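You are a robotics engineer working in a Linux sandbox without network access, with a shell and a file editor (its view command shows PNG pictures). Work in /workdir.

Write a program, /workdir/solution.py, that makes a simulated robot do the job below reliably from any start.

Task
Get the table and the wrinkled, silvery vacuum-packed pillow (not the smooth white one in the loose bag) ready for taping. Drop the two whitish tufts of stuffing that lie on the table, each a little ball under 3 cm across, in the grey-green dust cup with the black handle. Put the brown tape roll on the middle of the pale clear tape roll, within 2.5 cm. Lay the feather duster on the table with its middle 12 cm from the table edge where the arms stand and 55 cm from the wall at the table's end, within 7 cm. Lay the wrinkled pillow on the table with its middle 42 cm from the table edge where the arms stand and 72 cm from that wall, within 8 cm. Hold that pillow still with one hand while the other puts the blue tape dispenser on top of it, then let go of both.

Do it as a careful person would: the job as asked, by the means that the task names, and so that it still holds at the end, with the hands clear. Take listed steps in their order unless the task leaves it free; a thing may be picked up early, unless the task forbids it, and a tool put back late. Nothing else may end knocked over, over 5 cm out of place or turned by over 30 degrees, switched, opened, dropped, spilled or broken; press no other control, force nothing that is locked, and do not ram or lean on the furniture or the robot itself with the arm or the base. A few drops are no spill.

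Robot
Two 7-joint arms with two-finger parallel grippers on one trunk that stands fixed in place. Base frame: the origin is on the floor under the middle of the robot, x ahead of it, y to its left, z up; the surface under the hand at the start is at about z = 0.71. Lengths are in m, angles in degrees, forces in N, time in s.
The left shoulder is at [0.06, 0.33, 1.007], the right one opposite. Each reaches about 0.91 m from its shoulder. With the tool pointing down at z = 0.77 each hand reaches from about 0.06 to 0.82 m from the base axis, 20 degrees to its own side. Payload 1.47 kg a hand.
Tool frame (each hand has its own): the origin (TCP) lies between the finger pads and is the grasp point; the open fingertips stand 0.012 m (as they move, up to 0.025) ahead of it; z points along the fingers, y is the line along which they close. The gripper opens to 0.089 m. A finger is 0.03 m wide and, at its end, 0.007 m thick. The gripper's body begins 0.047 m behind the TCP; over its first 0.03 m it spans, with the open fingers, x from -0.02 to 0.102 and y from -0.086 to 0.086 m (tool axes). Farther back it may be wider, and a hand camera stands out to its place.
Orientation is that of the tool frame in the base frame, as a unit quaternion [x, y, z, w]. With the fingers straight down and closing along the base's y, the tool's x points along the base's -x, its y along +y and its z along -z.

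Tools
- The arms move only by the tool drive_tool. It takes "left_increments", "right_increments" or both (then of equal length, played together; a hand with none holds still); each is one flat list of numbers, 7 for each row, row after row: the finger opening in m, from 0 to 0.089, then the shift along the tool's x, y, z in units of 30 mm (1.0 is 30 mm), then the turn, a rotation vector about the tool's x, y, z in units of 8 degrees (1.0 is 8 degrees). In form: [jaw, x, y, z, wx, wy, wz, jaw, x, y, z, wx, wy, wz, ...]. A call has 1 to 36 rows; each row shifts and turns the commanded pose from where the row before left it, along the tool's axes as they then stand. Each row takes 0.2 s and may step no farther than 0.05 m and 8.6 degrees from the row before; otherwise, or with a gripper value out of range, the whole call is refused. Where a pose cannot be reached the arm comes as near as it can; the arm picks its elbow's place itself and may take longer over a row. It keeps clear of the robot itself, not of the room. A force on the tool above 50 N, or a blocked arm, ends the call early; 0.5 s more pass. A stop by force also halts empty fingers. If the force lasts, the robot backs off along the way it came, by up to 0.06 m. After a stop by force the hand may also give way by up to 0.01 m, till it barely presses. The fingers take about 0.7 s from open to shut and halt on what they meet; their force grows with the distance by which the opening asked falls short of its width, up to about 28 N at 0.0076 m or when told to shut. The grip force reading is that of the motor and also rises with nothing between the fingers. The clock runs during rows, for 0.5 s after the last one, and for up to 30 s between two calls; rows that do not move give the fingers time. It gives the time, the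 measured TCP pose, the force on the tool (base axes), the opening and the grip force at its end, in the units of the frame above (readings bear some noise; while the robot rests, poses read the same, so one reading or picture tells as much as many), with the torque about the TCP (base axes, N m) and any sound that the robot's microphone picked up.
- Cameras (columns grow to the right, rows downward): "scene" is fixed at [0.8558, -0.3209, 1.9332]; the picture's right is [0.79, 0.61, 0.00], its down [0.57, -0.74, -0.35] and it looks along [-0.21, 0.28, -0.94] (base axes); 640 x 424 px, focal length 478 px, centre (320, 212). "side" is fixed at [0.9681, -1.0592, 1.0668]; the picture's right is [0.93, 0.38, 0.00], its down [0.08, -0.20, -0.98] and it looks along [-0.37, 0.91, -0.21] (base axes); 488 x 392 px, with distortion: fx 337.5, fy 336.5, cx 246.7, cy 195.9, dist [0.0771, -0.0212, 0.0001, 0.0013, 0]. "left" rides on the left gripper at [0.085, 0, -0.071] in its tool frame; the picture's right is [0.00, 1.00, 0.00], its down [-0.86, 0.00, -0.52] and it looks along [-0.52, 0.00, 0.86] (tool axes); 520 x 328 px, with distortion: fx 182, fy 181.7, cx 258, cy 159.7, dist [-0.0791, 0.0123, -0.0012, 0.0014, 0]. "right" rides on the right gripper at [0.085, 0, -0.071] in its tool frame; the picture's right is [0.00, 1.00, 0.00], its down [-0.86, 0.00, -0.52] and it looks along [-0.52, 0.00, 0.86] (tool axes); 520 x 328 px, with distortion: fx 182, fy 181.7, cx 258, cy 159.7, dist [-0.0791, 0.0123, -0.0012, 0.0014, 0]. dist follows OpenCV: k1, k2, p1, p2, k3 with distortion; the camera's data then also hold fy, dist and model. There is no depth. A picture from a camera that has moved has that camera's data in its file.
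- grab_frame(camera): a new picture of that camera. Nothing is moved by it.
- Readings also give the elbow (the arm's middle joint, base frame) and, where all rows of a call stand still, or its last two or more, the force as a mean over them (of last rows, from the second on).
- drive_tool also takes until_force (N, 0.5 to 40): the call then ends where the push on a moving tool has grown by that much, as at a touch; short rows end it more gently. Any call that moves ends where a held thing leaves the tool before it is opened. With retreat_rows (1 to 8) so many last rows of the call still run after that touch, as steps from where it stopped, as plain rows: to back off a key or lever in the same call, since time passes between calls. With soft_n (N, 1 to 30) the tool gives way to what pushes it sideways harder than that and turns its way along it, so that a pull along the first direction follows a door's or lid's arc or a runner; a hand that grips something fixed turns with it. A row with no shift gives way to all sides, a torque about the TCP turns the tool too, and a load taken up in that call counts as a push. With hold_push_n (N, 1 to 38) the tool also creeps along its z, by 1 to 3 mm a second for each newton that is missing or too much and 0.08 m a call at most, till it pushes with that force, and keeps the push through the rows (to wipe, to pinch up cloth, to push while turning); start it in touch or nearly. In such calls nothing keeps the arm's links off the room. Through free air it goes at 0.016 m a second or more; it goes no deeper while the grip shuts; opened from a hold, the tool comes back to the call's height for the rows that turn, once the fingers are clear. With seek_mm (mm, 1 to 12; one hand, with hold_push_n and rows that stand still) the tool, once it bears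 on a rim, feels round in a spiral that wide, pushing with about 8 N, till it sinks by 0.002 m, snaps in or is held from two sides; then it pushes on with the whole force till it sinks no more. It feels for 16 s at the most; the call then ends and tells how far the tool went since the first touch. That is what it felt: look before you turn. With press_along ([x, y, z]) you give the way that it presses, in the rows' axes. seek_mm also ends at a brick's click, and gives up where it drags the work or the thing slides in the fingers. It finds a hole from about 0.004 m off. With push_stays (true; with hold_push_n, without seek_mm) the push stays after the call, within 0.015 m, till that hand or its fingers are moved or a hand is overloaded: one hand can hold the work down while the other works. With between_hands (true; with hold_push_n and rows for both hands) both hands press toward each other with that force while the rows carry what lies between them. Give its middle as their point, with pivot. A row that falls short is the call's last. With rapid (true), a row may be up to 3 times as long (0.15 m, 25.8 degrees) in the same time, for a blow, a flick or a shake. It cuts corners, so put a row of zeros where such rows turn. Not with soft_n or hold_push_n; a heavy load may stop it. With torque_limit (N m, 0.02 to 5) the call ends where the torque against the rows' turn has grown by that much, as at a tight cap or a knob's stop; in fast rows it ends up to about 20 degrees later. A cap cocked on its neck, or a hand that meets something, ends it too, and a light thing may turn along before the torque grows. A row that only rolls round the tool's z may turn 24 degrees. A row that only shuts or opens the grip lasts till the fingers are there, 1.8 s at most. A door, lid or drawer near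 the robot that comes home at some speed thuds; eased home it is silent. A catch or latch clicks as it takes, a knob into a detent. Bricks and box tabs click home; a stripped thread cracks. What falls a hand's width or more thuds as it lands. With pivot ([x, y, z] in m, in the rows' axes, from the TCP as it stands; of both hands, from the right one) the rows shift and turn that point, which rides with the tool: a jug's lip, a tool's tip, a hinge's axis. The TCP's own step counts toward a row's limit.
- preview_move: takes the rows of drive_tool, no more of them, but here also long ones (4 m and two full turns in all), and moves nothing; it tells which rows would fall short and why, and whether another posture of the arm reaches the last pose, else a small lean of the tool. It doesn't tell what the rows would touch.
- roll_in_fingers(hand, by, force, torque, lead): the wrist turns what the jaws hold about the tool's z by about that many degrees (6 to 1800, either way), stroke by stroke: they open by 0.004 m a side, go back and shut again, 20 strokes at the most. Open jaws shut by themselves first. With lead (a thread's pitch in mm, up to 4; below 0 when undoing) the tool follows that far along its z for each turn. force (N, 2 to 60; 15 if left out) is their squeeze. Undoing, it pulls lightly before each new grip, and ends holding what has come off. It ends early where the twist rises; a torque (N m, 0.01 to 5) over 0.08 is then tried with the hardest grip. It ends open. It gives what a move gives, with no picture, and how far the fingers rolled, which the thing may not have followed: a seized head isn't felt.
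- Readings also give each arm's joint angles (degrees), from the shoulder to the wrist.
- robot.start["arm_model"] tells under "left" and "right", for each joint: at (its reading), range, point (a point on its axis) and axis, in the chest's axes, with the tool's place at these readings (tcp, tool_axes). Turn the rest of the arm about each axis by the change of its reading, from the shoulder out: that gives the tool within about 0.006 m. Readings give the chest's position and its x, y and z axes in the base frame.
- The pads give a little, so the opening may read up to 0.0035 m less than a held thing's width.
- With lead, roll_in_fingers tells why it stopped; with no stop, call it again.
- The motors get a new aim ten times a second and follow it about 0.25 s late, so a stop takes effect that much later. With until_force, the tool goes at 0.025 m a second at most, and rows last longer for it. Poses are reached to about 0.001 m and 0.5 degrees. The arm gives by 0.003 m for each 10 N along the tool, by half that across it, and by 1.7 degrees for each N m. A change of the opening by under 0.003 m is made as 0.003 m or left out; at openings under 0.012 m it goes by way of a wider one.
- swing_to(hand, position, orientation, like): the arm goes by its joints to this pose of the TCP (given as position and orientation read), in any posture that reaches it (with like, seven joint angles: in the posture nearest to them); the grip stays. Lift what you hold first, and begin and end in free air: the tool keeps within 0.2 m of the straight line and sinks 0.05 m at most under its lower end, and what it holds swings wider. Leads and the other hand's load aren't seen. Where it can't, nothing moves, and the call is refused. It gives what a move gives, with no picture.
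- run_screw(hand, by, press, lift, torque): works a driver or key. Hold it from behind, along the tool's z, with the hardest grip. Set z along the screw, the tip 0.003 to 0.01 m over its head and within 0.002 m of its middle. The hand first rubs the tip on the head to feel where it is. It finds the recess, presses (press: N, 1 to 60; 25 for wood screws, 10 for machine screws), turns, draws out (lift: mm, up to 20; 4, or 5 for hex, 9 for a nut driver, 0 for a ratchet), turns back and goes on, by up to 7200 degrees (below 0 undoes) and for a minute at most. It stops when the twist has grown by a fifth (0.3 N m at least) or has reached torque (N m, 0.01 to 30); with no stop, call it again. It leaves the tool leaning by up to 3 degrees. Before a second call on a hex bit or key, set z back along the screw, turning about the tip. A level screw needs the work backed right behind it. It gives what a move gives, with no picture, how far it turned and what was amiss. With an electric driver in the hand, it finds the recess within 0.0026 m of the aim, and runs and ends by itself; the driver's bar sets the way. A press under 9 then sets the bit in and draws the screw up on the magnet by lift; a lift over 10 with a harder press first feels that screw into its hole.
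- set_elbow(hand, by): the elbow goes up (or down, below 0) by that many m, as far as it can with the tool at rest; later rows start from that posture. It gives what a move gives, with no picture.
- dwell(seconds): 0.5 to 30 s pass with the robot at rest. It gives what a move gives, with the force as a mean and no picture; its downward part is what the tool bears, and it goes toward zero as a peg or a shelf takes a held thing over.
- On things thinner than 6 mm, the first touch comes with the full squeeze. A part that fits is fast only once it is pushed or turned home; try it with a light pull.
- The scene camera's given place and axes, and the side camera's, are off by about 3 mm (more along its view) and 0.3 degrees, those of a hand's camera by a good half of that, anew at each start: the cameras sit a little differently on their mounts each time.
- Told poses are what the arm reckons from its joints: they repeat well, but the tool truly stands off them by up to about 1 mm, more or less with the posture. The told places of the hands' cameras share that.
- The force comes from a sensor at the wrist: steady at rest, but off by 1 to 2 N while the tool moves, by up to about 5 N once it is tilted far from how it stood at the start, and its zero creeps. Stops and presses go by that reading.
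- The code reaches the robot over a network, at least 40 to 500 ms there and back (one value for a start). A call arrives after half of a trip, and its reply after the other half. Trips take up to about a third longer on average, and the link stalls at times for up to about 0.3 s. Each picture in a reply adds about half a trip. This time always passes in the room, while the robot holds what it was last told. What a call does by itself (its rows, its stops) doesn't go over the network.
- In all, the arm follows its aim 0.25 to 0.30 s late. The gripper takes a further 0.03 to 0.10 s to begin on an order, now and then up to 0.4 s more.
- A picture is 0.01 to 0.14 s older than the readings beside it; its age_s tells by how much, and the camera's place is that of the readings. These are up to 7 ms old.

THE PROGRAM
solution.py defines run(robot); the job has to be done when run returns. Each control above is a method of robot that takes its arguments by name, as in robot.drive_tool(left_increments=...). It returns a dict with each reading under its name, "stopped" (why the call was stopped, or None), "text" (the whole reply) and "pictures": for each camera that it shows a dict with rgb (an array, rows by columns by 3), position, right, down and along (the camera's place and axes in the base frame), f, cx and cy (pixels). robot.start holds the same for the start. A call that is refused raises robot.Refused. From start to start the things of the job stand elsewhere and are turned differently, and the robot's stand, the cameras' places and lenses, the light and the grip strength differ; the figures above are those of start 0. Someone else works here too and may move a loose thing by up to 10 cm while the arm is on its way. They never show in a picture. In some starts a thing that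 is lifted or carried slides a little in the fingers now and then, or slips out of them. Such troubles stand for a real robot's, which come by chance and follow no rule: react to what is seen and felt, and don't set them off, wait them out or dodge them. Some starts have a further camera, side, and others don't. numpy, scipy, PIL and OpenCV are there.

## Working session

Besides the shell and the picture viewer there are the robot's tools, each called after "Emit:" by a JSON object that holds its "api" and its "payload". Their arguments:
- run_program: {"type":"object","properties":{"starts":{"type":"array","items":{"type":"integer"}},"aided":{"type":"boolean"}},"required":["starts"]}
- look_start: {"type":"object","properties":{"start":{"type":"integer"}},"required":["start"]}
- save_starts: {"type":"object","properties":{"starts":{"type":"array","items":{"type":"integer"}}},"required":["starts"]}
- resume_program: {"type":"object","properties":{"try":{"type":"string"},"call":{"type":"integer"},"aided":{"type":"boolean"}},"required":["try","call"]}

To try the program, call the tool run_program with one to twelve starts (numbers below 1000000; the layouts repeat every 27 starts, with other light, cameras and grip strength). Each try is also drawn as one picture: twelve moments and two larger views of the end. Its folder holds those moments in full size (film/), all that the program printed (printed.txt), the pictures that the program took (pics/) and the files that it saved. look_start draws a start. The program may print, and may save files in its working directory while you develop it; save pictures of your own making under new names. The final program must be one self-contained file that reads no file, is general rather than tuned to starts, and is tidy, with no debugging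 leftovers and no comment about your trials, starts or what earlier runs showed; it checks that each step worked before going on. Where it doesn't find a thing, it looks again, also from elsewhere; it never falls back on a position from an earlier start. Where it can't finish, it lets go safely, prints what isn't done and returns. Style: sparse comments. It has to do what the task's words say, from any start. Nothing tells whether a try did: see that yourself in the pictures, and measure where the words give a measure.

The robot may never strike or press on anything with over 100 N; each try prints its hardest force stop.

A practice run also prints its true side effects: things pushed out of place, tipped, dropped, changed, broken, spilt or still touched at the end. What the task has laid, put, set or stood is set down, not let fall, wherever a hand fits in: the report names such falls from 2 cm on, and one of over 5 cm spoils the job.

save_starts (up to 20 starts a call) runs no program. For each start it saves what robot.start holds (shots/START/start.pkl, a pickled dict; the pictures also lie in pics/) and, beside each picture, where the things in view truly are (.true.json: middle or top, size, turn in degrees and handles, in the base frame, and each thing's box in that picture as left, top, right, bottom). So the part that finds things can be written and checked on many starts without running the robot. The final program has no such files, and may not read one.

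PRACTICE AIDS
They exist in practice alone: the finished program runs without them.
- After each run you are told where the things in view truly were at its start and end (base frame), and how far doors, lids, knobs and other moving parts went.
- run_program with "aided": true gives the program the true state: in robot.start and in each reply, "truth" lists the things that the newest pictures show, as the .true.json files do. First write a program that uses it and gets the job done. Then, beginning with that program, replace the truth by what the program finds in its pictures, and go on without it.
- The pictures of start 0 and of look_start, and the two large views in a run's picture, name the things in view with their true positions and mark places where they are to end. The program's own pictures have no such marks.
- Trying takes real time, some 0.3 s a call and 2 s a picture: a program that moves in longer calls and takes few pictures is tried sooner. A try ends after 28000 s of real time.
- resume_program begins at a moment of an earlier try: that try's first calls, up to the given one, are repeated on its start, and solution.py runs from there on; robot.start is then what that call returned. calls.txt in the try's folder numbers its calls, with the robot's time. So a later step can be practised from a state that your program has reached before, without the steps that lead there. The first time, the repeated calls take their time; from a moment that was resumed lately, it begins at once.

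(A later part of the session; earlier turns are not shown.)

```bash
cd /workdir && ls -la . src dev runs && wc -l src/*.py dev/*.py
```

```text
.:
total 52
drwxr-xr-x  9 agent agent 4096 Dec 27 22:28 .
drwxr-xr-x 22 root  root  4096 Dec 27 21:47 ..
drwxr-xr-x  2 agent agent 4096 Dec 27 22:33 dev
drwxr-xr-x  2 agent agent 4096 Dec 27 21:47 pics
drwxr-xr-x 10 agent agent 4096 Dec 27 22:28 runs
drwxr-xr-x 42 agent agent 4096 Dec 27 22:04 shots
-rw-r--r--  1 agent agent 9565 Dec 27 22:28 solution.py
drwxr-xr-x  2 agent agent 4096 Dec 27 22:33 src
drwxr-xr-x  3 agent agent 4096 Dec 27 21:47 start0
drwxr-xr-x  2 agent agent 4096 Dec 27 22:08 view

dev:
total 64
drwxr-xr-x 2 agent agent 4096 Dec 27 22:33 .
drwxr-xr-x 9 agent agent 4096 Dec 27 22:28 ..
-rw-r--r-- 1 agent agent 1189 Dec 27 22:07 e1.py
-rw-r--r-- 1 agent agent  966 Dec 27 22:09 e2.py
-rw-r--r-- 1 agent agent 1075 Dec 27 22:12 e3.py
-rw-r--r-- 1 agent agent 1950 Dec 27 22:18 e4.py
-rw-r--r-- 1 agent agent 1233 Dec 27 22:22 e5.py
-rw-r--r-- 1 agent agent 4903 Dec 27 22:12 explib.py
-rw-r--r-- 1 agent agent  774 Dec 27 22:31 load.py
-rw-r--r-- 1 agent agent  498 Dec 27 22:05 montage.py
-rw-r--r-- 1 agent agent  479 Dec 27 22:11 show.py
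-rw-r--r-- 1 agent agent 1148 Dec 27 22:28 survey_exp.py
-rw-r--r-- 1 agent agent 1033 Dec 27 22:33 t_shapes.py
-rw-r--r-- 1 agent agent 1536 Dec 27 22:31 t_stereo.py
-rw-r--r-- 1 agent agent 1413 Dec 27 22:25 vis.py

runs:
total 40
drwxr-xr-x 10 agent agent 4096 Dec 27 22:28 .
drwxr-xr-x  9 agent agent 4096 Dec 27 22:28 ..
drwxr-xr-x  3 agent agent 4096 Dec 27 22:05 003_start16
drwxr-xr-x  4 agent agent 4096 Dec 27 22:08 004_start0
drwxr-xr-x  4 agent agent 4096 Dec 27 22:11 005_start0
drwxr-xr-x  4 agent agent 4096 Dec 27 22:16 006_start0
drwxr-xr-x  4 agent agent 4096 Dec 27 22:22 007_start0
drwxr-xr-x  4 agent agent 4096 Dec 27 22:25 008_start27
drwxr-xr-x  4 agent agent 4096 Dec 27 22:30 009_start1
drwxr-xr-x  4 agent agent 4096 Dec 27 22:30 009_start5

src:
total 36
drwxr-xr-x 2 agent agent 4096 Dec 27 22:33 .
drwxr-xr-x 9 agent agent 4096 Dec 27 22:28 ..
-rw-r--r-- 1 agent agent 2258 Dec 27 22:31 10_head.py
-rw-r--r-- 1 agent agent 6899 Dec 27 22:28 20_arm.py
-rw-r--r-- 1 agent agent 5377 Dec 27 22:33 30_view.py
-rw-r--r-- 1 agent agent 7705 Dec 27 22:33 40_shapes.py
   66 src/10_head.py
  159 src/20_arm.py
  122 src/30_view.py
  151 src/40_shapes.py
   19 dev/e1.py
   20 dev/e2.py
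   23 dev/e3.py
   38 dev/e4.py
   22 dev/e5.py
   88 dev/explib.py
   16 dev/load.py
   11 dev/montage.py
    8 dev/show.py
   20 dev/survey_exp.py
   21 dev/t_shapes.py
   29 dev/t_stereo.py
   26 dev/vis.py
  839 total
```

```bash
cd /workdir && cat src/10_head.py src/20_arm.py
```

```text
"""Readies the packing table: tufts into the cup, roll on roll, duster and pillow laid, dispenser on the pillow."""
import cv2
import numpy as np
from scipy import ndimage
from scipy.spatial.transform import Rotation

TABLE = 0.71


class Failed(Exception):
    """A step cannot be finished."""


class Slipped(Exception):
    """The carried thing has left the fingers."""


def wrap(angle):
    return (angle + 180.0) % 360.0 - 180.0


def heading(angle):
    return np.array([np.cos(np.radians(angle)), np.sin(np.radians(angle))])


def bearing(vector):
    return float(np.degrees(np.arctan2(vector[1], vector[0])))


def turned(points, angle):
    c, s = heading(angle)
    return np.asarray(points, float) @ np.array([[c, s], [-s, c]])


def tool_axes(yaw, lean):
    """Fingers down with the camera toward yaw; lean tips the fingers to the camera's side."""
    (c, s), (a, b) = heading(yaw), heading(lean)
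    return np.array([[c * a, s, c * b], [s * a, -c, s * b], [b, 0.0, -a]])


def between(start, end, step=0.035, turn=7.0):
    """Evenly spaced poses (x, y, z, yaw, lean) after start, up to end."""
    gap = np.asarray(end, float) - start
    count = int(np.ceil(max(np.linalg.norm(gap[:3]) / step, np.hypot(*gap[3:]) / turn, 1)))
    return start + np.outer(np.arange(1, count + 1) / count, gap)


def fingertip(jaw):
    """How far the fingertips stand ahead of the tool point."""
    return float(np.interp(jaw, [0.0, 0.015, 0.03, 0.05, 0.07, 0.089], [0.025, 0.0259, 0.0257, 0.0236, 0.0194, 0.0129]))


def corners(xs, ys, zs):
    return np.array([(x, y, z) for x in xs for y in ys for z in zs])


def gripper_parts(jaw):
    """Convex pieces of the gripper in its tool frame."""
    tip, half = fingertip(jaw), jaw / 2
    parts = [corners((-0.03, 0.022), (-0.056, 0.056), (-0.09, -0.047))]
    for s in (-1, 1):
        parts.append(np.r_[corners((-0.016, 0.016), (s * half, s * (half + 0.008)), (tip,)),
                           corners((-0.016, 0.016), (s * half, s * (half + 0.02)), (tip - 0.045,))])
        parts.append(np.r_[corners((-0.018, 0.018), (s * half, s * (half + 0.028)), (tip - 0.042, tip - 0.058)),
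                           corners((-0.018, 0.018), (s * 0.01, s * (0.062 + 0.4 * half)), (-0.06,))])
    return parts


class Linkage:
    """Kinematics of one arm in the base frame, joint angles in radians."""

    def __init__(self, start, side):
        model = start["arm_model"][side]
        origin, chest = np.array(start["chest position"]), np.array(start["chest axes"]).T
        self.zero, self.range = np.radians(model["at"]), np.radians(model["range"])
        self.points = np.array(model["point"]) @ chest.T + origin
        self.axes = np.array(model["axis"]) @ chest.T
        self.axes /= np.linalg.norm(self.axes, axis=1, keepdims=True)
        self.tcp = chest @ model["tcp"] + origin
        self.tool = Rotation.from_matrix(chest @ np.array(model["tool_axes"]).T).as_matrix()
        self.shoulder = self.points[0]

    def forward(self, joints):
        turn, shift, points, axes = np.eye(3), np.zeros(3), [], []
        for point, axis, angle in zip(self.points, self.axes, joints - self.zero):
            points.append(turn @ point + shift)
            axes.append(turn @ axis)
            step = cv2.Rodrigues(axis * angle)[0]
            turn, shift = turn @ step, shift + turn @ (point - step @ point)
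        return turn @ self.tcp + shift, turn @ self.tool, np.array(points), np.array(axes)

    def solve(self, pose, joints, rounds, upright=0):
        """Least joint motion to the pose; the first `upright` rounds also raise the elbow."""
        goal = tool_axes(*pose[3:])
        for k in range(rounds):
            tcp, tool, points, axes = self.forward(joints)
            error = np.r_[pose[:3] - tcp, 0.3 * cv2.Rodrigues(goal @ tool.T)[0].ravel()]
            jacobian = np.vstack([np.cross(axes, tcp - points).T, 0.3 * axes.T])
            inverse = jacobian.T @ np.linalg.inv(jacobian @ jacobian.T + 1e-5 * np.eye(6))
            step = inverse @ error
            if k < upright:
                step -= (np.eye(7) - inverse @ jacobian) @ (joints * [0, 0, 0.9, 0, 0.05, 0, 0])
            step *= min(1.0, 0.3 / (np.abs(step).max() + 1e-9))
            joints = np.clip(joints + step, self.range[:, 0] + 0.02, self.range[:, 1] - 0.02)
        return joints, np.linalg.norm(error)

    def azimuth(self, pose):
        return bearing(pose[:2] - self.shoulder[:2])

    def unwound(self, pose):
        pose = np.array(pose, float)
        pose[3] = self.azimuth(pose) + wrap(pose[3] - self.azimuth(pose))
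        return pose

    def posture(self, pose):
        """Joint angles with the elbow on top, or None if the pose is not comfortably reached."""
        pose = self.unwound(pose)
        azimuth = self.azimuth(pose)
        guess = np.radians([azimuth * np.sign(self.axes[0, 2]), 10, 0, 110, 0, 60, pose[3] - azimuth])
        joints, error = self.solve(pose, guess, 26, upright=20)
        easy = error < 5e-4 and joints[3] > np.radians(30) and np.abs(joints[[4, 6]]).max() < np.radians(150)
        return joints if easy else None

    def swivel(self, joints):
        """How far the elbow hangs out of the upright plane through shoulder and wrist."""
        points = self.forward(joints)[2]
        across = heading(bearing(points[4] - self.shoulder) + 90)
        return abs((points[3] - self.shoulder)[:2] @ across)


class Hand:
    """Moves one arm through poses (x, y, z, yaw, lean) and keeps its elbow upright."""

    def __init__(self, robot, side, readings):
        self.robot, self.side, self.readings = robot, side, readings
        self.linkage = Linkage(robot.start, side)
        self.jaw = 0.089
        self.load = None
        self.aim = self.measured()

    def read(self, name):
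        return np.array(self.readings[f"{self.side}_{name}"], float)

    def measured(self):
        return self.read("position"), Rotation.from_quat(self.read("orientation")).as_matrix()

    @property
    def joints(self):
        return np.radians(self.read("joint angles"))

    @property
    def width(self):
        return float(self.read("gripper_width"))

    @property
    def pose(self):
        position, axes = self.aim
        yaw = np.degrees(np.arctan2(axes[0, 1], -axes[1, 1]))
        return self.linkage.unwound([*position, yaw, np.degrees(np.arcsin(axes[2, 0]))])

    def note(self, reply):
        self.readings.update(reply)
        if reply["stopped"]:
            self.aim = self.measured()
        if self.load and self.width < self.load.least_width:
            self.load = None
            raise Slipped
        return reply["stopped"]

    def drive(self, poses, **options):
        """Plays one row for each pose; returns why it was stopped, or None."""
        for first in range(0, len(poses), 36):
            rows = []
            for pose in poses[first:first + 36]:
                (position, axes), goal = self.aim, tool_axes(*pose[3:])
                turn = np.degrees(Rotation.from_matrix(axes.T @ goal).as_rotvec())
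                rows += [self.jaw, *(axes.T @ (pose[:3] - position) / 0.03), *(turn / 8)]
                self.aim = np.array(pose[:3]), goal
            stopped = self.note(self.robot.drive_tool(**{f"{self.side}_increments": list(map(float, rows))}, **options))
            if stopped:
                return stopped
        return None

    def swing(self, pose):
        joints = self.linkage.posture(pose)
        if joints is None:
            return False
        axes = tool_axes(*pose[3:])
        try:
            reply = self.robot.swing_to(hand=self.side, position=list(map(float, pose[:3])),
                                        orientation=Rotation.from_matrix(axes).as_quat().tolist(),
                                        like=np.degrees(joints).tolist())
        except self.robot.Refused:
            return False
        self.aim = np.array(pose[:3], float), axes
        return not self.note(reply)

    def move(self, pose, step=0.035):
        """A straight line through free air, in stages between which the elbow is set upright."""
        pose = self.linkage.unwound(pose)
        setbacks = 0
        while setbacks < 3:
            if self.linkage.swivel(self.joints) > 0.025:
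                self.swing(self.pose)
            path, joints = between(self.pose, pose, step), self.joints
            for count, stop in enumerate(path, 1):
                joints = self.linkage.solve(stop, joints, 2)[0]
                if count >= 3 and self.linkage.swivel(joints) > 0.04:
                    break
            stopped = self.drive(path[:count])
            position, axes = self.measured()
            astray = np.linalg.norm(position - self.aim[0]) > 0.003 or np.abs(axes - self.aim[1]).max() > 0.02
            if stopped or astray:
                self.aim = position, axes
                setbacks += 1
            elif count == len(path):
                return True
        return False

    def set_jaw(self, opening):
        self.jaw = opening
        for _ in range(3):
            if not self.drive([self.pose] * 4):
                break
        return self.width
```

```bash
cd /workdir && cat src/30_view.py src/40_shapes.py
```

```text
def lightness(rgb):
    return np.log(rgb.mean(2) + 0.05)


def warmth(rgb):
    rgb = cv2.GaussianBlur(rgb, (0, 0), 0.6)
    return (rgb[..., 0] - rgb[..., 2]) / (rgb.sum(2) + 0.15)


def grain(rgb):
    light = lightness(rgb)
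    detail = cv2.GaussianBlur(light, (0, 0), 0.8) - cv2.GaussianBlur(light, (0, 0), 3)
    return detail / np.sqrt(cv2.GaussianBlur(detail * detail, (0, 0), 5) + 1e-4)


# Each channel is scaled so that a clear step in it is about 1.
CHANNELS = {
    "light": lambda rgb: lightness(rgb) / 0.25,
    "dark": lambda rgb: np.clip(-lightness(rgb), 0.1, 1.0) / 0.5,
    "brown": lambda rgb: np.clip((warmth(rgb) - 0.14) / 0.14, 0, 1),
    "pale": lambda rgb: np.interp(warmth(rgb), [0.025, 0.085, 0.22, 0.3], [0, 1, 1, 0]),
    "blue": lambda rgb: np.clip((-warmth(rgb) - 0.06) / 0.1, 0, 1),
    "grain": grain,
}


class View:
    """A picture with its camera, the table's colour cast taken out and the robot masked."""

    def __init__(self, picture):
        self.origin = np.array(picture["position"], float)
        self.axes = np.array([picture["right"], picture["down"], picture["along"]], float)
        self.focal = np.array([picture["f"], picture.get("fy", picture["f"])], float)
        self.centre = np.array([picture["cx"], picture["cy"]], float)
        self.dist = np.array(picture.get("dist", np.zeros(5)), float)
        rgb = np.asarray(picture["rgb"], np.float32)
        pixels = rgb[::4, ::4].reshape(-1, 3)
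        grey = pixels[(np.ptp(pixels, axis=1) < 0.3 * pixels.max(1)) & (pixels.min(1) > 40) & (pixels.max(1) < 245)]
        self.rgb = rgb / (np.median(grey, axis=0) if len(grey) > 50 else np.float32(128))
        self.free = np.ones(rgb.shape[:2], np.uint8)
        self.channels = {}

    def channel(self, name):
        if name not in self.channels:
            self.channels[name] = np.float32(CHANNELS[name](self.rgb))
        return self.channels[name]

    def project(self, points):
        local = (np.asarray(points, np.float32) - np.float32(self.origin)) @ np.float32(self.axes.T)
        depth = np.maximum(local[..., 2], 1e-3)
        x, y = np.clip(local[..., 0] / depth, -3, 3), np.clip(local[..., 1] / depth, -3, 3)
        k1, k2, p1, p2, k3 = self.dist.tolist()
        r2 = x * x + y * y
        near = np.minimum(r2, 4.0)
        scale = 1 + near * (k1 + near * (k2 + near * k3))
        u = x * scale + 2 * p1 * x * y + p2 * (r2 + 2 * x * x)
        v = y * scale + p1 * (r2 + 2 * y * y) + 2 * p2 * x * y
        (fx, fy), (cx, cy) = self.focal.tolist(), self.centre.tolist()
        return fx * u + cx, fy * v + cy

    def hide(self, points, margin=3):
        """Masks the convex hull of the points."""
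        points = np.asarray(points, float)
        points = points[(points - self.origin) @ self.axes[2] > 0.005]
        if len(points) > 2:
            hull = cv2.convexHull(np.stack(self.project(points), axis=-1).astype(np.int32))
            cv2.fillConvexPoly(self.free, hull, 0)
            cv2.polylines(self.free, [hull], True, 0, 2 * margin)

    def sample(self, image, points):
        """The image's values at a grid of points, and which of them are in sight."""
        u, v = self.project(points)
        seen = cv2.remap(self.free, u, v, cv2.INTER_NEAREST, borderValue=0) > 0
        return cv2.remap(image, u, v, cv2.INTER_LINEAR, borderMode=cv2.BORDER_REPLICATE), seen


class Grid:
    """A level raster over the table; rows run along x, columns along y."""

    def __init__(self, low, high, cell):
        self.low, self.cell = np.array(low, float), cell
        xs, ys = (np.arange(a, b + cell / 2, cell) for a, b in zip(low, high))
        self.xy = np.stack(np.meshgrid(xs, ys, indexing="ij"), axis=-1).astype(np.float32)

    @classmethod
    def around(cls, centre, half, cell):
        return cls(np.asarray(centre) - half, np.asarray(centre) + half, cell)

    def at(self, height):
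        return np.dstack([self.xy, np.full(self.xy.shape[:2], TABLE + height, np.float32)])

    def distance(self, point):
        return np.hypot(self.xy[..., 0] - float(point[0]), self.xy[..., 1] - float(point[1]))

    def blur(self, image, sigma):
        return cv2.GaussianBlur(np.float32(image), (0, 0), sigma / self.cell)

    def disc(self, diameter):
        return cv2.getStructuringElement(cv2.MORPH_ELLIPSE, (int(diameter / self.cell / 2) * 2 + 1,) * 2)

    def steepness(self, view, spread):
        """A weight that favours what the view sees from right above."""
        return np.exp(-0.5 * (self.distance(view.origin) / (spread * float(view.origin[2] - TABLE))) ** 2)

    def fuse(self, views, channel, height, spread=0.5):
        total, weights = 0.0, 1e-9
        for view in views:
            values, seen = view.sample(view.channel(channel), self.at(height))
            weight = seen * self.steepness(view, spread)
            total, weights = total + weight * values, weights + weight
        return np.float32(total / weights), weights > 1e-4

    def peaks(self, image, apart, count):
        """The best local maxima as (value, row, column)."""
        image, found = image.copy(), []
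        for _ in range(count):
            row, column = np.unravel_index(np.argmax(image), image.shape)
            found.append((float(image[row, column]), row, column))
            image[self.distance(self.xy[row, column]) < apart] = -np.inf
        return found


def arc(centre, radius, start, end, count):
    return np.asarray(centre) + radius * heading(np.linspace(start, end, count)).T


def rim_pairs(outline, spacing, gaps):
    """Pairs (inner point, outer point, outward normal) along an anticlockwise outline."""
    outline = np.r_[outline, outline[:1]]
    run = np.r_[0, np.cumsum(np.linalg.norm(np.diff(outline, axis=0), axis=1))]

    def along(lengths):
        return np.stack([np.interp(lengths % run[-1], run, outline[:, k]) for k in (0, 1)], axis=1)

    stops = np.arange(0, run[-1], spacing)
    normals = turned(along(stops + 0.002) - along(stops - 0.002), -90)
    normals /= np.linalg.norm(normals, axis=1, keepdims=True)
    inner, outer = np.array([gaps[k % len(gaps)] for k in range(len(stops))]).T[..., None]
    return np.stack([along(stops) - inner * normals, along(stops) + outer * normals, normals], axis=1)


def flat_pairs(pairs):
    return np.array([(high, low, (0, 0)) for high, low in pairs], float)


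def cup_pairs():
    pairs = []
    for s in (-1, 1):
        for k, u in enumerate(s * np.linspace(0.018, 0.072, 7)):
            gap = (0.003, 0.007)[k % 2]
            pairs += [((u, gap), (u, -gap)), ((0.8 * u, 0.078), (0.8 * u, -0.025 - 0.008 * k))]
        for k, v in enumerate(np.linspace(-0.08, 0.04, 10)):
            pairs.append(((s * (0.013 + 0.004 * (k % 2)), v), (0, v)))
        for u in s * (0.025 + 0.0125 * np.arange(4)):
            pairs += [((u, 0.058), (u, 0.073)), ((u, 0.02), (u, 0.005)), ((u, 0.04), (u + s * 0.006, 0.04))]
        for angle in np.radians(np.linspace(8, 80, 8)):
            rim = np.array([s * 0.082 * np.cos(angle) ** 0.75, -0.105 * np.sin(angle) ** 0.75])
            pairs.append((rim, 0.91 * rim))
    return flat_pairs(pairs)


class Shape:
    """What a thing looks like from above (pairs of points with a step in one channel) and the room it takes."""

    def __init__(self, name, top, discs, channel=None, level=0.0, pairs=None, round_=False, least=0.5):
        self.name, self.top, self.discs = name, top, np.array(discs, float)
        self.channel, self.level, self.pairs, self.round, self.least = channel, level, pairs, round_, least


class Thing:
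    def __init__(self, shape, place, yaw=0.0, base=0.0, score=1.0):
        self.shape, self.place, self.yaw, self.base, self.score = shape, np.array(place, float), yaw, base, score

    def point(self, local):
        return self.place + turned(local, self.yaw)

    def discs(self):
        """Its footprint as rows of x, y, radius and height of the top."""
        discs = self.shape.discs
        return np.c_[self.point(discs[:, :2]), discs[:, 2], np.full(len(discs), TABLE + self.base + self.shape.top)]


GAPS = [(0.002, 0.002), (0.005, 0.005), (0.009, 0.009)]
RING = rim_pairs(arc((0, 0), 0.052, 0, 355, 72), 0.0045, GAPS)
HUB = np.array([0.002, -0.032])
PLATE = np.r_[arc(HUB, 0.0405, 145, 408, 30), [(0.029, 0.02), (0.022, 0.058), (0.015, 0.068), (-0.003, 0.068),
                                                 (-0.024, 0.042), (-0.029, 0.028), (-0.0315, 0.005)]]
PLUME = np.array([(-0.21, -0.036), (-0.06, -0.038), (0.01, -0.025), (0.07, -0.006),
                  (0.07, 0.006), (0.01, 0.025), (-0.06, 0.038), (-0.21, 0.036)])

CUP = Shape("dust cup", 0.123, [(u, v, 0.072) for u in (-0.014, 0.014) for v in (-0.036, 0, 0.036)],
            "light", 0.103, cup_pairs(), least=0.45)
BROWN = Shape("brown roll", 0.048, [(0, 0, 0.052)], "brown", 0.048, RING, round_=True)
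PALE = Shape("pale roll", 0.048, [(0, 0, 0.052)], "pale", 0.048, RING, round_=True)
DISPENSER = Shape("tape dispenser", 0.06, [(*HUB, 0.05), (-0.003, 0.018, 0.036), (0.004, 0.05, 0.022)],
                  "blue", 0.06, rim_pairs(PLATE, 0.004, [(0.002, 0.002), (0.004, 0.005), (0.005, 0.009)]))
DUSTER = Shape("feather duster", 0.045,
               [(u, 0, np.interp(u, [-0.06, 0.07], [0.04, 0.015])) for u in np.r_[-0.18:0.07:0.03, 0.08:0.21:0.02]],
               "dark", 0.02, rim_pairs(PLUME, 0.007, [(0.007, 0.007), (0.01, 0.014)]) * [[1], [1], [0]])
PILLOW = Shape("wrinkled pillow", 0.066,
               [(u, v, 0.06) for u in np.linspace(-0.19, 0.19, 9) for v in (-0.07, 0, 0.07)])
TUFT = Shape("tuft", 0.014, [(0, 0, 0.01)])


def pair_scores(image, seen, pairs, cell, pad):
    """Summed steps and number of pairs in sight, for every cell at least `pad` cells inside the image."""
    rows, columns = image.shape[0] - 2 * pad, image.shape[1] - 2 * pad
    image = np.where(seen, image, np.float32("nan"))
    total, count = np.zeros((2, rows, columns), np.float32)
    for (a, b), (c, d) in np.rint(pairs[:, :2] / cell).astype(int) + pad:
        step = np.clip(image[a:a + rows, b:b + columns] - image[c:c + rows, d:d + columns], -1, 1)
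        known = step == step
        total += np.where(known, step, 0)
        count += known
    return total, count


def padded(shape, grid):
    pad = int(np.linalg.norm(shape.pairs[:, :2], axis=-1).max() / grid.cell) + 2
    return Grid(grid.low - pad * grid.cell, np.float64(grid.xy[-1, -1]) + pad * grid.cell, grid.cell), pad


def refine(thing, views, half, cell, yaws):
    shape = thing.shape
    grid = Grid.around(thing.place, half, cell)
    wide, pad = padded(shape, grid)
    yaws = [0.0] if shape.round else thing.yaw + np.asarray(yaws)
    total, count = np.zeros((2, len(yaws), *grid.xy.shape[:2]))
    for view in views:
        image, seen = view.sample(view.channel(shape.channel), wide.at(thing.base + shape.level))
        for k, yaw in enumerate(yaws):
            pairs = turned(shape.pairs, yaw)
            # A side wall that faces the camera hides the outline there.
            facing = ((view.origin[:2] - thing.place - pairs[:, 0]) * pairs[:, 2]).sum(1) > 0.01
            steps, known = pair_scores(image, seen, pairs[~facing], cell, pad)
            total[k] += steps
            count[k] += known
    scores = total / np.maximum(count, 0.4 * len(shape.pairs))
    smooth = ndimage.gaussian_filter(scores, (0.6, 0.8, 0.8), mode="nearest")
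    k, row, column = np.unravel_index(np.argmax(smooth), scores.shape)
    return Thing(shape, grid.xy[row, column], wrap(yaws[k]), thing.base, float(scores[k, row, column]))


def fit(thing, views):
    """Refines a rough pose in the three views that are nearest to it."""
    def usable(view):
        patch = Grid.around(thing.place, 0.04, 0.02).at(thing.base + thing.shape.level)
        return view.sample(view.free, patch)[1].mean() > 0.3

    views = sorted(filter(usable, views), key=lambda view: np.linalg.norm(view.origin - [*thing.place, TABLE]))[:3]
    return refine(refine(thing, views, 0.016, 0.002, np.arange(-12, 13, 3)), views, 0.004, 0.001, np.arange(-3, 4))


def find(shape, views, low, high, base=0.0, avoid=()):
    """The best match of the shape between two corners of the table, or None."""
    grid = Grid(low, high, 0.004)
    wide, pad = padded(shape, grid)
    image, seen = wide.fuse(views, shape.channel, base + shape.level, spread=0.35)
    yaws = [0.0] if shape.round else np.arange(0, 360, 10.0)
    scores = []
    for yaw in yaws:
        total, count = pair_scores(image, seen, turned(shape.pairs, yaw), grid.cell, pad)
        scores.append(total / np.maximum(count, 0.8 * len(shape.pairs)))
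    best, which = np.max(scores, axis=0), np.argmax(scores, axis=0)
    for other in avoid:
        best[grid.distance(other.place) < 0.06] = -1
    peaks = grid.peaks(best, 0.04, 4)
    found = [fit(Thing(shape, grid.xy[row, column], yaws[which[row, column]], base), views)
             for value, row, column in peaks if value > 0.6 * peaks[0][0]]
    thing = max(found, key=lambda thing: thing.score, default=None)
    return thing if thing and thing.score > shape.least else None
```

```bash
cd /workdir && for f in dev/load.py dev/vis.py dev/show.py dev/montage.py dev/t_shapes.py dev/t_stereo.py dev/survey_exp.py; do echo "## $f"; cat $f; done; ls runs/009_start1 runs/009_start1/pics shots/1 shots/1/pics; cat shots/1/pics/*scene*.true.json | head -60
```

```text
## dev/load.py
import sys,glob,json,pickle,time; sys.path.insert(0,'/workdir/dev')
from montage import *
from vis import loadpic
def src(*ns):
    return '\n'.join(open(f).read() for f in sorted(glob.glob('/workdir/src/*.py')) if not ns or int(f.split('/')[-1][:2]) in ns)
def survey_views(run):
    log=json.load(open(run+'/log.json'))
    fs=[f for f in sorted(glob.glob(run+'/pics/*.png')) if '/000_' not in f]
    out=[]
    for f,s in zip(fs,log['shots']):
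        v=View(loadpic(f)); v.cam=s['cam']; v.file=f; v.state=s
        for side in ('left','right'):
            R=Rotation.from_quat(s[side+'_orientation']).as_matrix()
            for q in gripper_parts(s[side+'_gripper_width']): v.hide(np.array(s[side+'_position'])+q@R.T)
        out.append(v)
    return out,log['truth']
## dev/vis.py
import sys,glob,json; sys.path.insert(0,'/workdir/dev')
from montage import *
np.set_printoptions(precision=4, suppress=True, linewidth=200)
def loadpic(path):
    p=json.load(open(path[:-4]+'.json')); p={k:(np.array(v) if isinstance(v,list) else v) for k,v in p.items()}
    p['rgb']=cv2.imread(path)[...,::-1].copy(); p['name']=path.split('/')[-1][:-4]; return p
def proj(p,P):
    d=np.asarray(P,float)-p['position']; z=d@p['along']; x=d@p['right']/z; y=d@p['down']/z
    if 'dist' in p:
        k1,k2,p1,p2,k3=p['dist']; r=x*x+y*y; s=1+r*(k1+r*(k2+r*k3))
        x,y=x*s+2*p1*x*y+p2*(r+2*x*x), y*s+p1*(r+2*y*y)+2*p2*x*y
    return p['f']*x+p['cx'], p.get('fy',p['f'])*y+p['cy']
def local(p,c,yaw,z,half,res):
    """image columns = local u, rows = -local v"""
    a=np.radians(yaw); u=np.array([np.cos(a),np.sin(a),0]); v=np.array([-np.sin(a),np.cos(a),0])
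    s=np.arange(-half[0],half[0],res); t=-np.arange(-half[1],half[1],res)
    P=np.array([c[0],c[1],z])+s[None,:,None]*u+t[:,None,None]*v
    X,Y=proj(p,P)
    return cv2.remap(p['rgb'][...,::-1],X.astype('f4'),Y.astype('f4'),cv2.INTER_CUBIC)
def grid(im,half,res,step):
    im=im.copy()
    for k in range(-30,31):
        col=(0,0,255) if k==0 else (0,255,255)
        for j in range(-30,31):
            cv2.circle(im,(int(round((half[0]+k*step)/res)),int(round((half[1]+j*step)/res))),1,(0,0,255) if k==0 or j==0 else (0,255,255),-1)
    return im
## dev/show.py
import sys,glob; sys.path.insert(0,'dev')
from montage import *
run=sorted(glob.glob('runs/*'))[-1] if sys.argv[1]=='-' else sorted(glob.glob(f'runs/{sys.argv[1]}_*'))[-1]
ns=sys.argv[4:]; sc=float(sys.argv[2])
def f(n):
    g=glob.glob(f'{run}/x_{n}.png') or glob.glob(f'{run}/pics/{n}*.png') or glob.glob(f'{run}/film/{n}*.png')
    return cv2.resize(cv2.imread(g[0]),None,fx=sc,fy=sc,interpolation=cv2.INTER_CUBIC)
montage([f(n) for n in ns],int(sys.argv[3]),'view/a.png',ns)
## dev/montage.py
import sys, cv2, numpy as np
def montage(ims, cols, path, labels=None):
    h=max(i.shape[0] for i in ims); w=max(i.shape[1] for i in ims)
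    rows=(len(ims)+cols-1)//cols
    M=np.zeros((rows*h,cols*w,3),np.uint8)
    for k,i in enumerate(ims):
        i=i.copy()
        if i.ndim==2: i=cv2.cvtColor(i,cv2.COLOR_GRAY2BGR)
        if labels: cv2.putText(i,str(labels[k]),(4,16),0,0.55,(0,255,255),2)
        M[k//cols*h:k//cols*h+i.shape[0],k%cols*w:k%cols*w+i.shape[1]]=i
    cv2.imwrite(path,M)
## dev/t_shapes.py
exec(open('dev/load.py').read()); exec(src())
def truth_of(T):
    g=lambda n:[t for t in T if t['name']==n and 'moves' not in t]
    o={}
    for sh,n,i,dy in [(CUP,'dust cup',0,0),(BROWN,'packing tape roll',0,0),(PALE,'packing tape roll',1,0),(DISPENSER,'tape dispenser',0,0),(DUSTER,'feather duster',0,180)]:
        if len(g(n))>i: o[sh]=(np.array(g(n)[i]['centre'][:2]),g(n)[i]['yaw']+dy)
    return o
def report(tag,V,T):
    s=tag
    for sh,(c,y) in truth_of(T).items():
        sh.least=-1; t=time.time()
        th=find(sh,V,(.2,-.7),(1.0,.68))
        s+=f' | {sh.name[:5]} {np.round((th.place-c)*1000).astype(int)} {0 if sh.round else wrap(th.yaw-y):.0f} s{th.score:.2f}'
    print(s,flush=True)
if __name__=='__main__':
  for run in sys.argv[1:]:
    if run.isdigit():
        st=pickle.load(open(f'shots/{run}/start.pkl','rb')); T=json.load(open(f'shots/{run}/pics/000_scene.true.json'))['things']
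        report(run,[View(st['pictures']['scene'])],T)
    else:
        V,T=survey_views(run); report(run[-8:],V[:-1],T)
## dev/t_stereo.py
exec(open('dev/load.py').read()); exec(src())
def grid(x0,x1,y0,y1,res,z):
    X,Y=np.meshgrid(np.arange(x0,x1,res),np.arange(y0,y1,res),indexing='ij')
    return np.dstack([X,Y,np.full_like(X,z)]).astype('f4')
out=[]
for run in sys.argv[1:]:
    V,T=survey_views(run); V=[v for v in V if v.cam!='scene']
    t=time.time(); res=.003
    G=grid(.1,1.15,-.85,.8,res,TABLE)
    S=[v.sample(v.rgb,G) for v in V]
    A=np.array([np.where((m&(np.linalg.norm(G[...,:2]-v.origin[:2],axis=2)<.45))[...,None],s,np.nan) for (s,m),v in zip(S,V)])
    med=np.nan_to_num(np.nanmedian(A,axis=0))
    fs=[]
    for v in V:
        g=np.log(v.rgb.mean(2)+.05); d=cv2.GaussianBlur(g,(0,0),.8)-cv2.GaussianBlur(g,(0,0),3)
        fs.append(d/np.sqrt(cv2.GaussianBlur(d*d,(0,0),5)+.01**2))
    hs=np.arange(-.02,.2,.005); C=[]
    for h in hs:
        G[...,2]=TABLE+h; s1=0;s2=0
        for v,f in zip(V,fs):
            a,m=v.sample(f,G); w=m*np.exp(-((G[...,0]-v.origin[0])**2+(G[...,1]-v.origin[1])**2)/(2*.22**2)).astype('f4')
            if h==hs[0] : pass
            s1=s1+w*a; s2=s2+np.dstack([(w*a)**2,w*w,w])
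        num=cv2.GaussianBlur((s1*s1-s2[...,0]).astype('f4'),(0,0),3); den=cv2.GaussianBlur((s2[...,2]**2-s2[...,1]).astype('f4'),(0,0),3)
        C.append(num/(den+.01))
    C=np.array(C); print(time.time()-t)
    H=hs[C.argmax(0)]
    out+=[np.clip(med[...,::-1]*120,0,255).astype('u1'),cv2.applyColorMap(np.clip((H+.02)/.22*255,0,255).astype('u1'),cv2.COLORMAP_TURBO),np.clip(C[4]*350,0,255).astype('u1')]
montage(out,3,'view/a.png')
## dev/survey_exp.py


def run(robot):
    import json
    R = dict(robot.start)
    L, Rr = Hand(robot, 'left', R), Hand(robot, 'right', R)
    log = {'truth': robot.start.get('truth'), 'shots': []}
    def pic(cam):
        rep = robot.grab_frame(camera=cam)
        log['shots'].append({'cam': cam, **{k: R[k] for k in R if k.startswith(('left_', 'right_'))}})
    Rr.jaw = L.jaw = 0.02
    print(Rr.swing(np.array([.40, -.33, 1.0, 0, 10])), L.swing(np.array([.40, .30, 1.0, 0, 10])))
    def visit(h, poses):
        for p in poses:
            ok = h.move(p); pic(h.side)
            print(h.side, p, ok, R['time'], h.read('joint angles'), round(h.linkage.swivel(h.joints), 3), h.read('elbow')[1])
    visit(Rr, [(.40, -.33, .95, 0, 10), (.40, -.10, .95, 0, 10), (.61, -.10, .95, 0, 22), (.79, -.08, .96, 0, 35), (.81, -.30, .96, 0, 35), (.62, -.32, .95, 0, 22), (.61, -.55, .95, 0, 22), (.40, -.55, .95, 0, 10)])
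    visit(L, [(.40, .33, .95, 0, 10), (.40, .11, .95, 0, 10), (.61, .11, .95, 0, 22), (.80, .12, .96, 0, 35), (.83, .33, .98, 0, 35), (.62, .33, .96, 0, 22)])
    L.move((.35, .33, 1.05, 0, 0)); pic('scene')
    json.dump(log, open('log.json', 'w'))
runs/009_start1:
calls.txt
film
film.png
log.json
pics
printed.txt
solution.py

runs/009_start1/pics:
000_left.json
000_left.png
000_right.json
000_right.png
000_scene.json
000_scene.png
000_side.json
000_side.png
005_right.json
005_right.png
010_right.json
010_right.png
012_right.json
012_right.png
015_right.json
015_right.png
017_right.json
017_right.png
020_right.json
020_right.png
022_right.json
022_right.png
025_right.json
025_right.png
027_left.json
027_left.png
030_left.json
030_left.png
033_left.json
033_left.png
036_left.json
036_left.png
038_left.json
038_left.png
041_left.json
041_left.png
043_scene.json
043_scene.png

shots/1:
pics
start.pkl

shots/1/pics:
000_left.json
000_left.png
000_left.true.json
000_right.json
000_right.png
000_right.true.json
000_scene.json
000_scene.png
000_scene.true.json
000_side.json
000_side.png
000_side.true.json
{"time_s": 0.0, "things": [{"name": "stuffing tuft", "centre": [0.512, -0.275, 0.715], "size": [0.02, 0.019, 0.014], "yaw": -57.0, "tilt": 24, "foot_top_z": [0.704, 0.727]}, {"name": "dust cup", "centre": [0.274, -0.541, 0.771], "size": [0.168, 0.214, 0.123], "yaw": 85.0, "tilt": 0, "foot_top_z": [0.71, 0.833], "box": [108, 104, 172, 166]}, {"name": "stuffing tuft", "centre": [0.499, -0.061, 0.715], "size": [0.02, 0.015, 0.013], "yaw": -117.0, "tilt": 34, "foot_top_z": [0.703, 0.727]}, {"name": "packing tape roll", "centre": [0.635, 0.406, 0.734], "size": [0.104, 0.104, 0.048], "yaw": 82.0, "tilt": 0, "foot_top_z": [0.71, 0.758], "box": [434, 192, 474, 230]}, {"name": "packing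 tape roll", "centre": [0.294, 0.457, 0.734], "size": [0.104, 0.104, 0.048], "yaw": 112.0, "tilt": 0, "foot_top_z": [0.71, 0.758], "box": [427, 126, 461, 155]}, {"name": "feather duster", "centre": [0.93, 0.486, 0.727], "size": [0.427, 0.086, 0.046], "yaw": -170.0, "tilt": 2, "foot_top_z": [0.696, 0.758], "box": [464, 224, 567, 382]}, {"name": "packing table back strip", "top": [0.315, -0.15, 0.71], "size": [1.4, 0.23], "yaw": 90.0}, {"name": "vacuum-packed pillow", "centre": [0.82, 0.041, 0.74], "corners": [[0.684, 0.244, 0.743], [0.756, -0.203, 0.743], [0.949, -0.188, 0.735], [0.817, 0.382, 0.71]], "top_z": 0.775, "box": [227, 218, 464, 321]}, {"name": "packing table", "centre": [0.64, -0.107, 0.355], "size": [1.626, 0.92, 0.71], "yaw": 90.0, "tilt": 0, "foot_top_z": [0.0, 0.71], "box": [0, 125, 635, 424]}, {"name": "tape dispenser", "centre": [0.512, 0.465, 0.74], "size": [0.078, 0.139, 0.06], "yaw": 7.0, "tilt": 0, "foot_top_z": [0.71, 0.77], "box": [441, 165, 489, 194]}, {"name": "tape brake", "centre": [0.48, 0.424, 0.74], "moves": "turns", "axis": [0.0, 0.0, 1.0], "pivot": [0.474, 0.484, 0.74], "now": -0.0, "shut_open": [0.0, 2.0], "box": [434, 163, 470, 190]}, {"name": "packing tape roll", "centre": [0.518, 0.433, 0.74], "moves": "turns", "axis": [0.0, 0.0, 1.0], "pivot": [0.518, 0.433, 0.74], "now": 0.0, "shut_open": [0.0, 360.0], "box": [437, 170, 471, 195]}, {"name": "shipping label", "centre": [0.5, 0.24, 0.71], "size": [0.1, 0.06, 0.0], "yaw": -98.0, "tilt": 0, "foot_top_z": [0.71, 0.71], "box": [371, 180, 405, 195]}]}
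```

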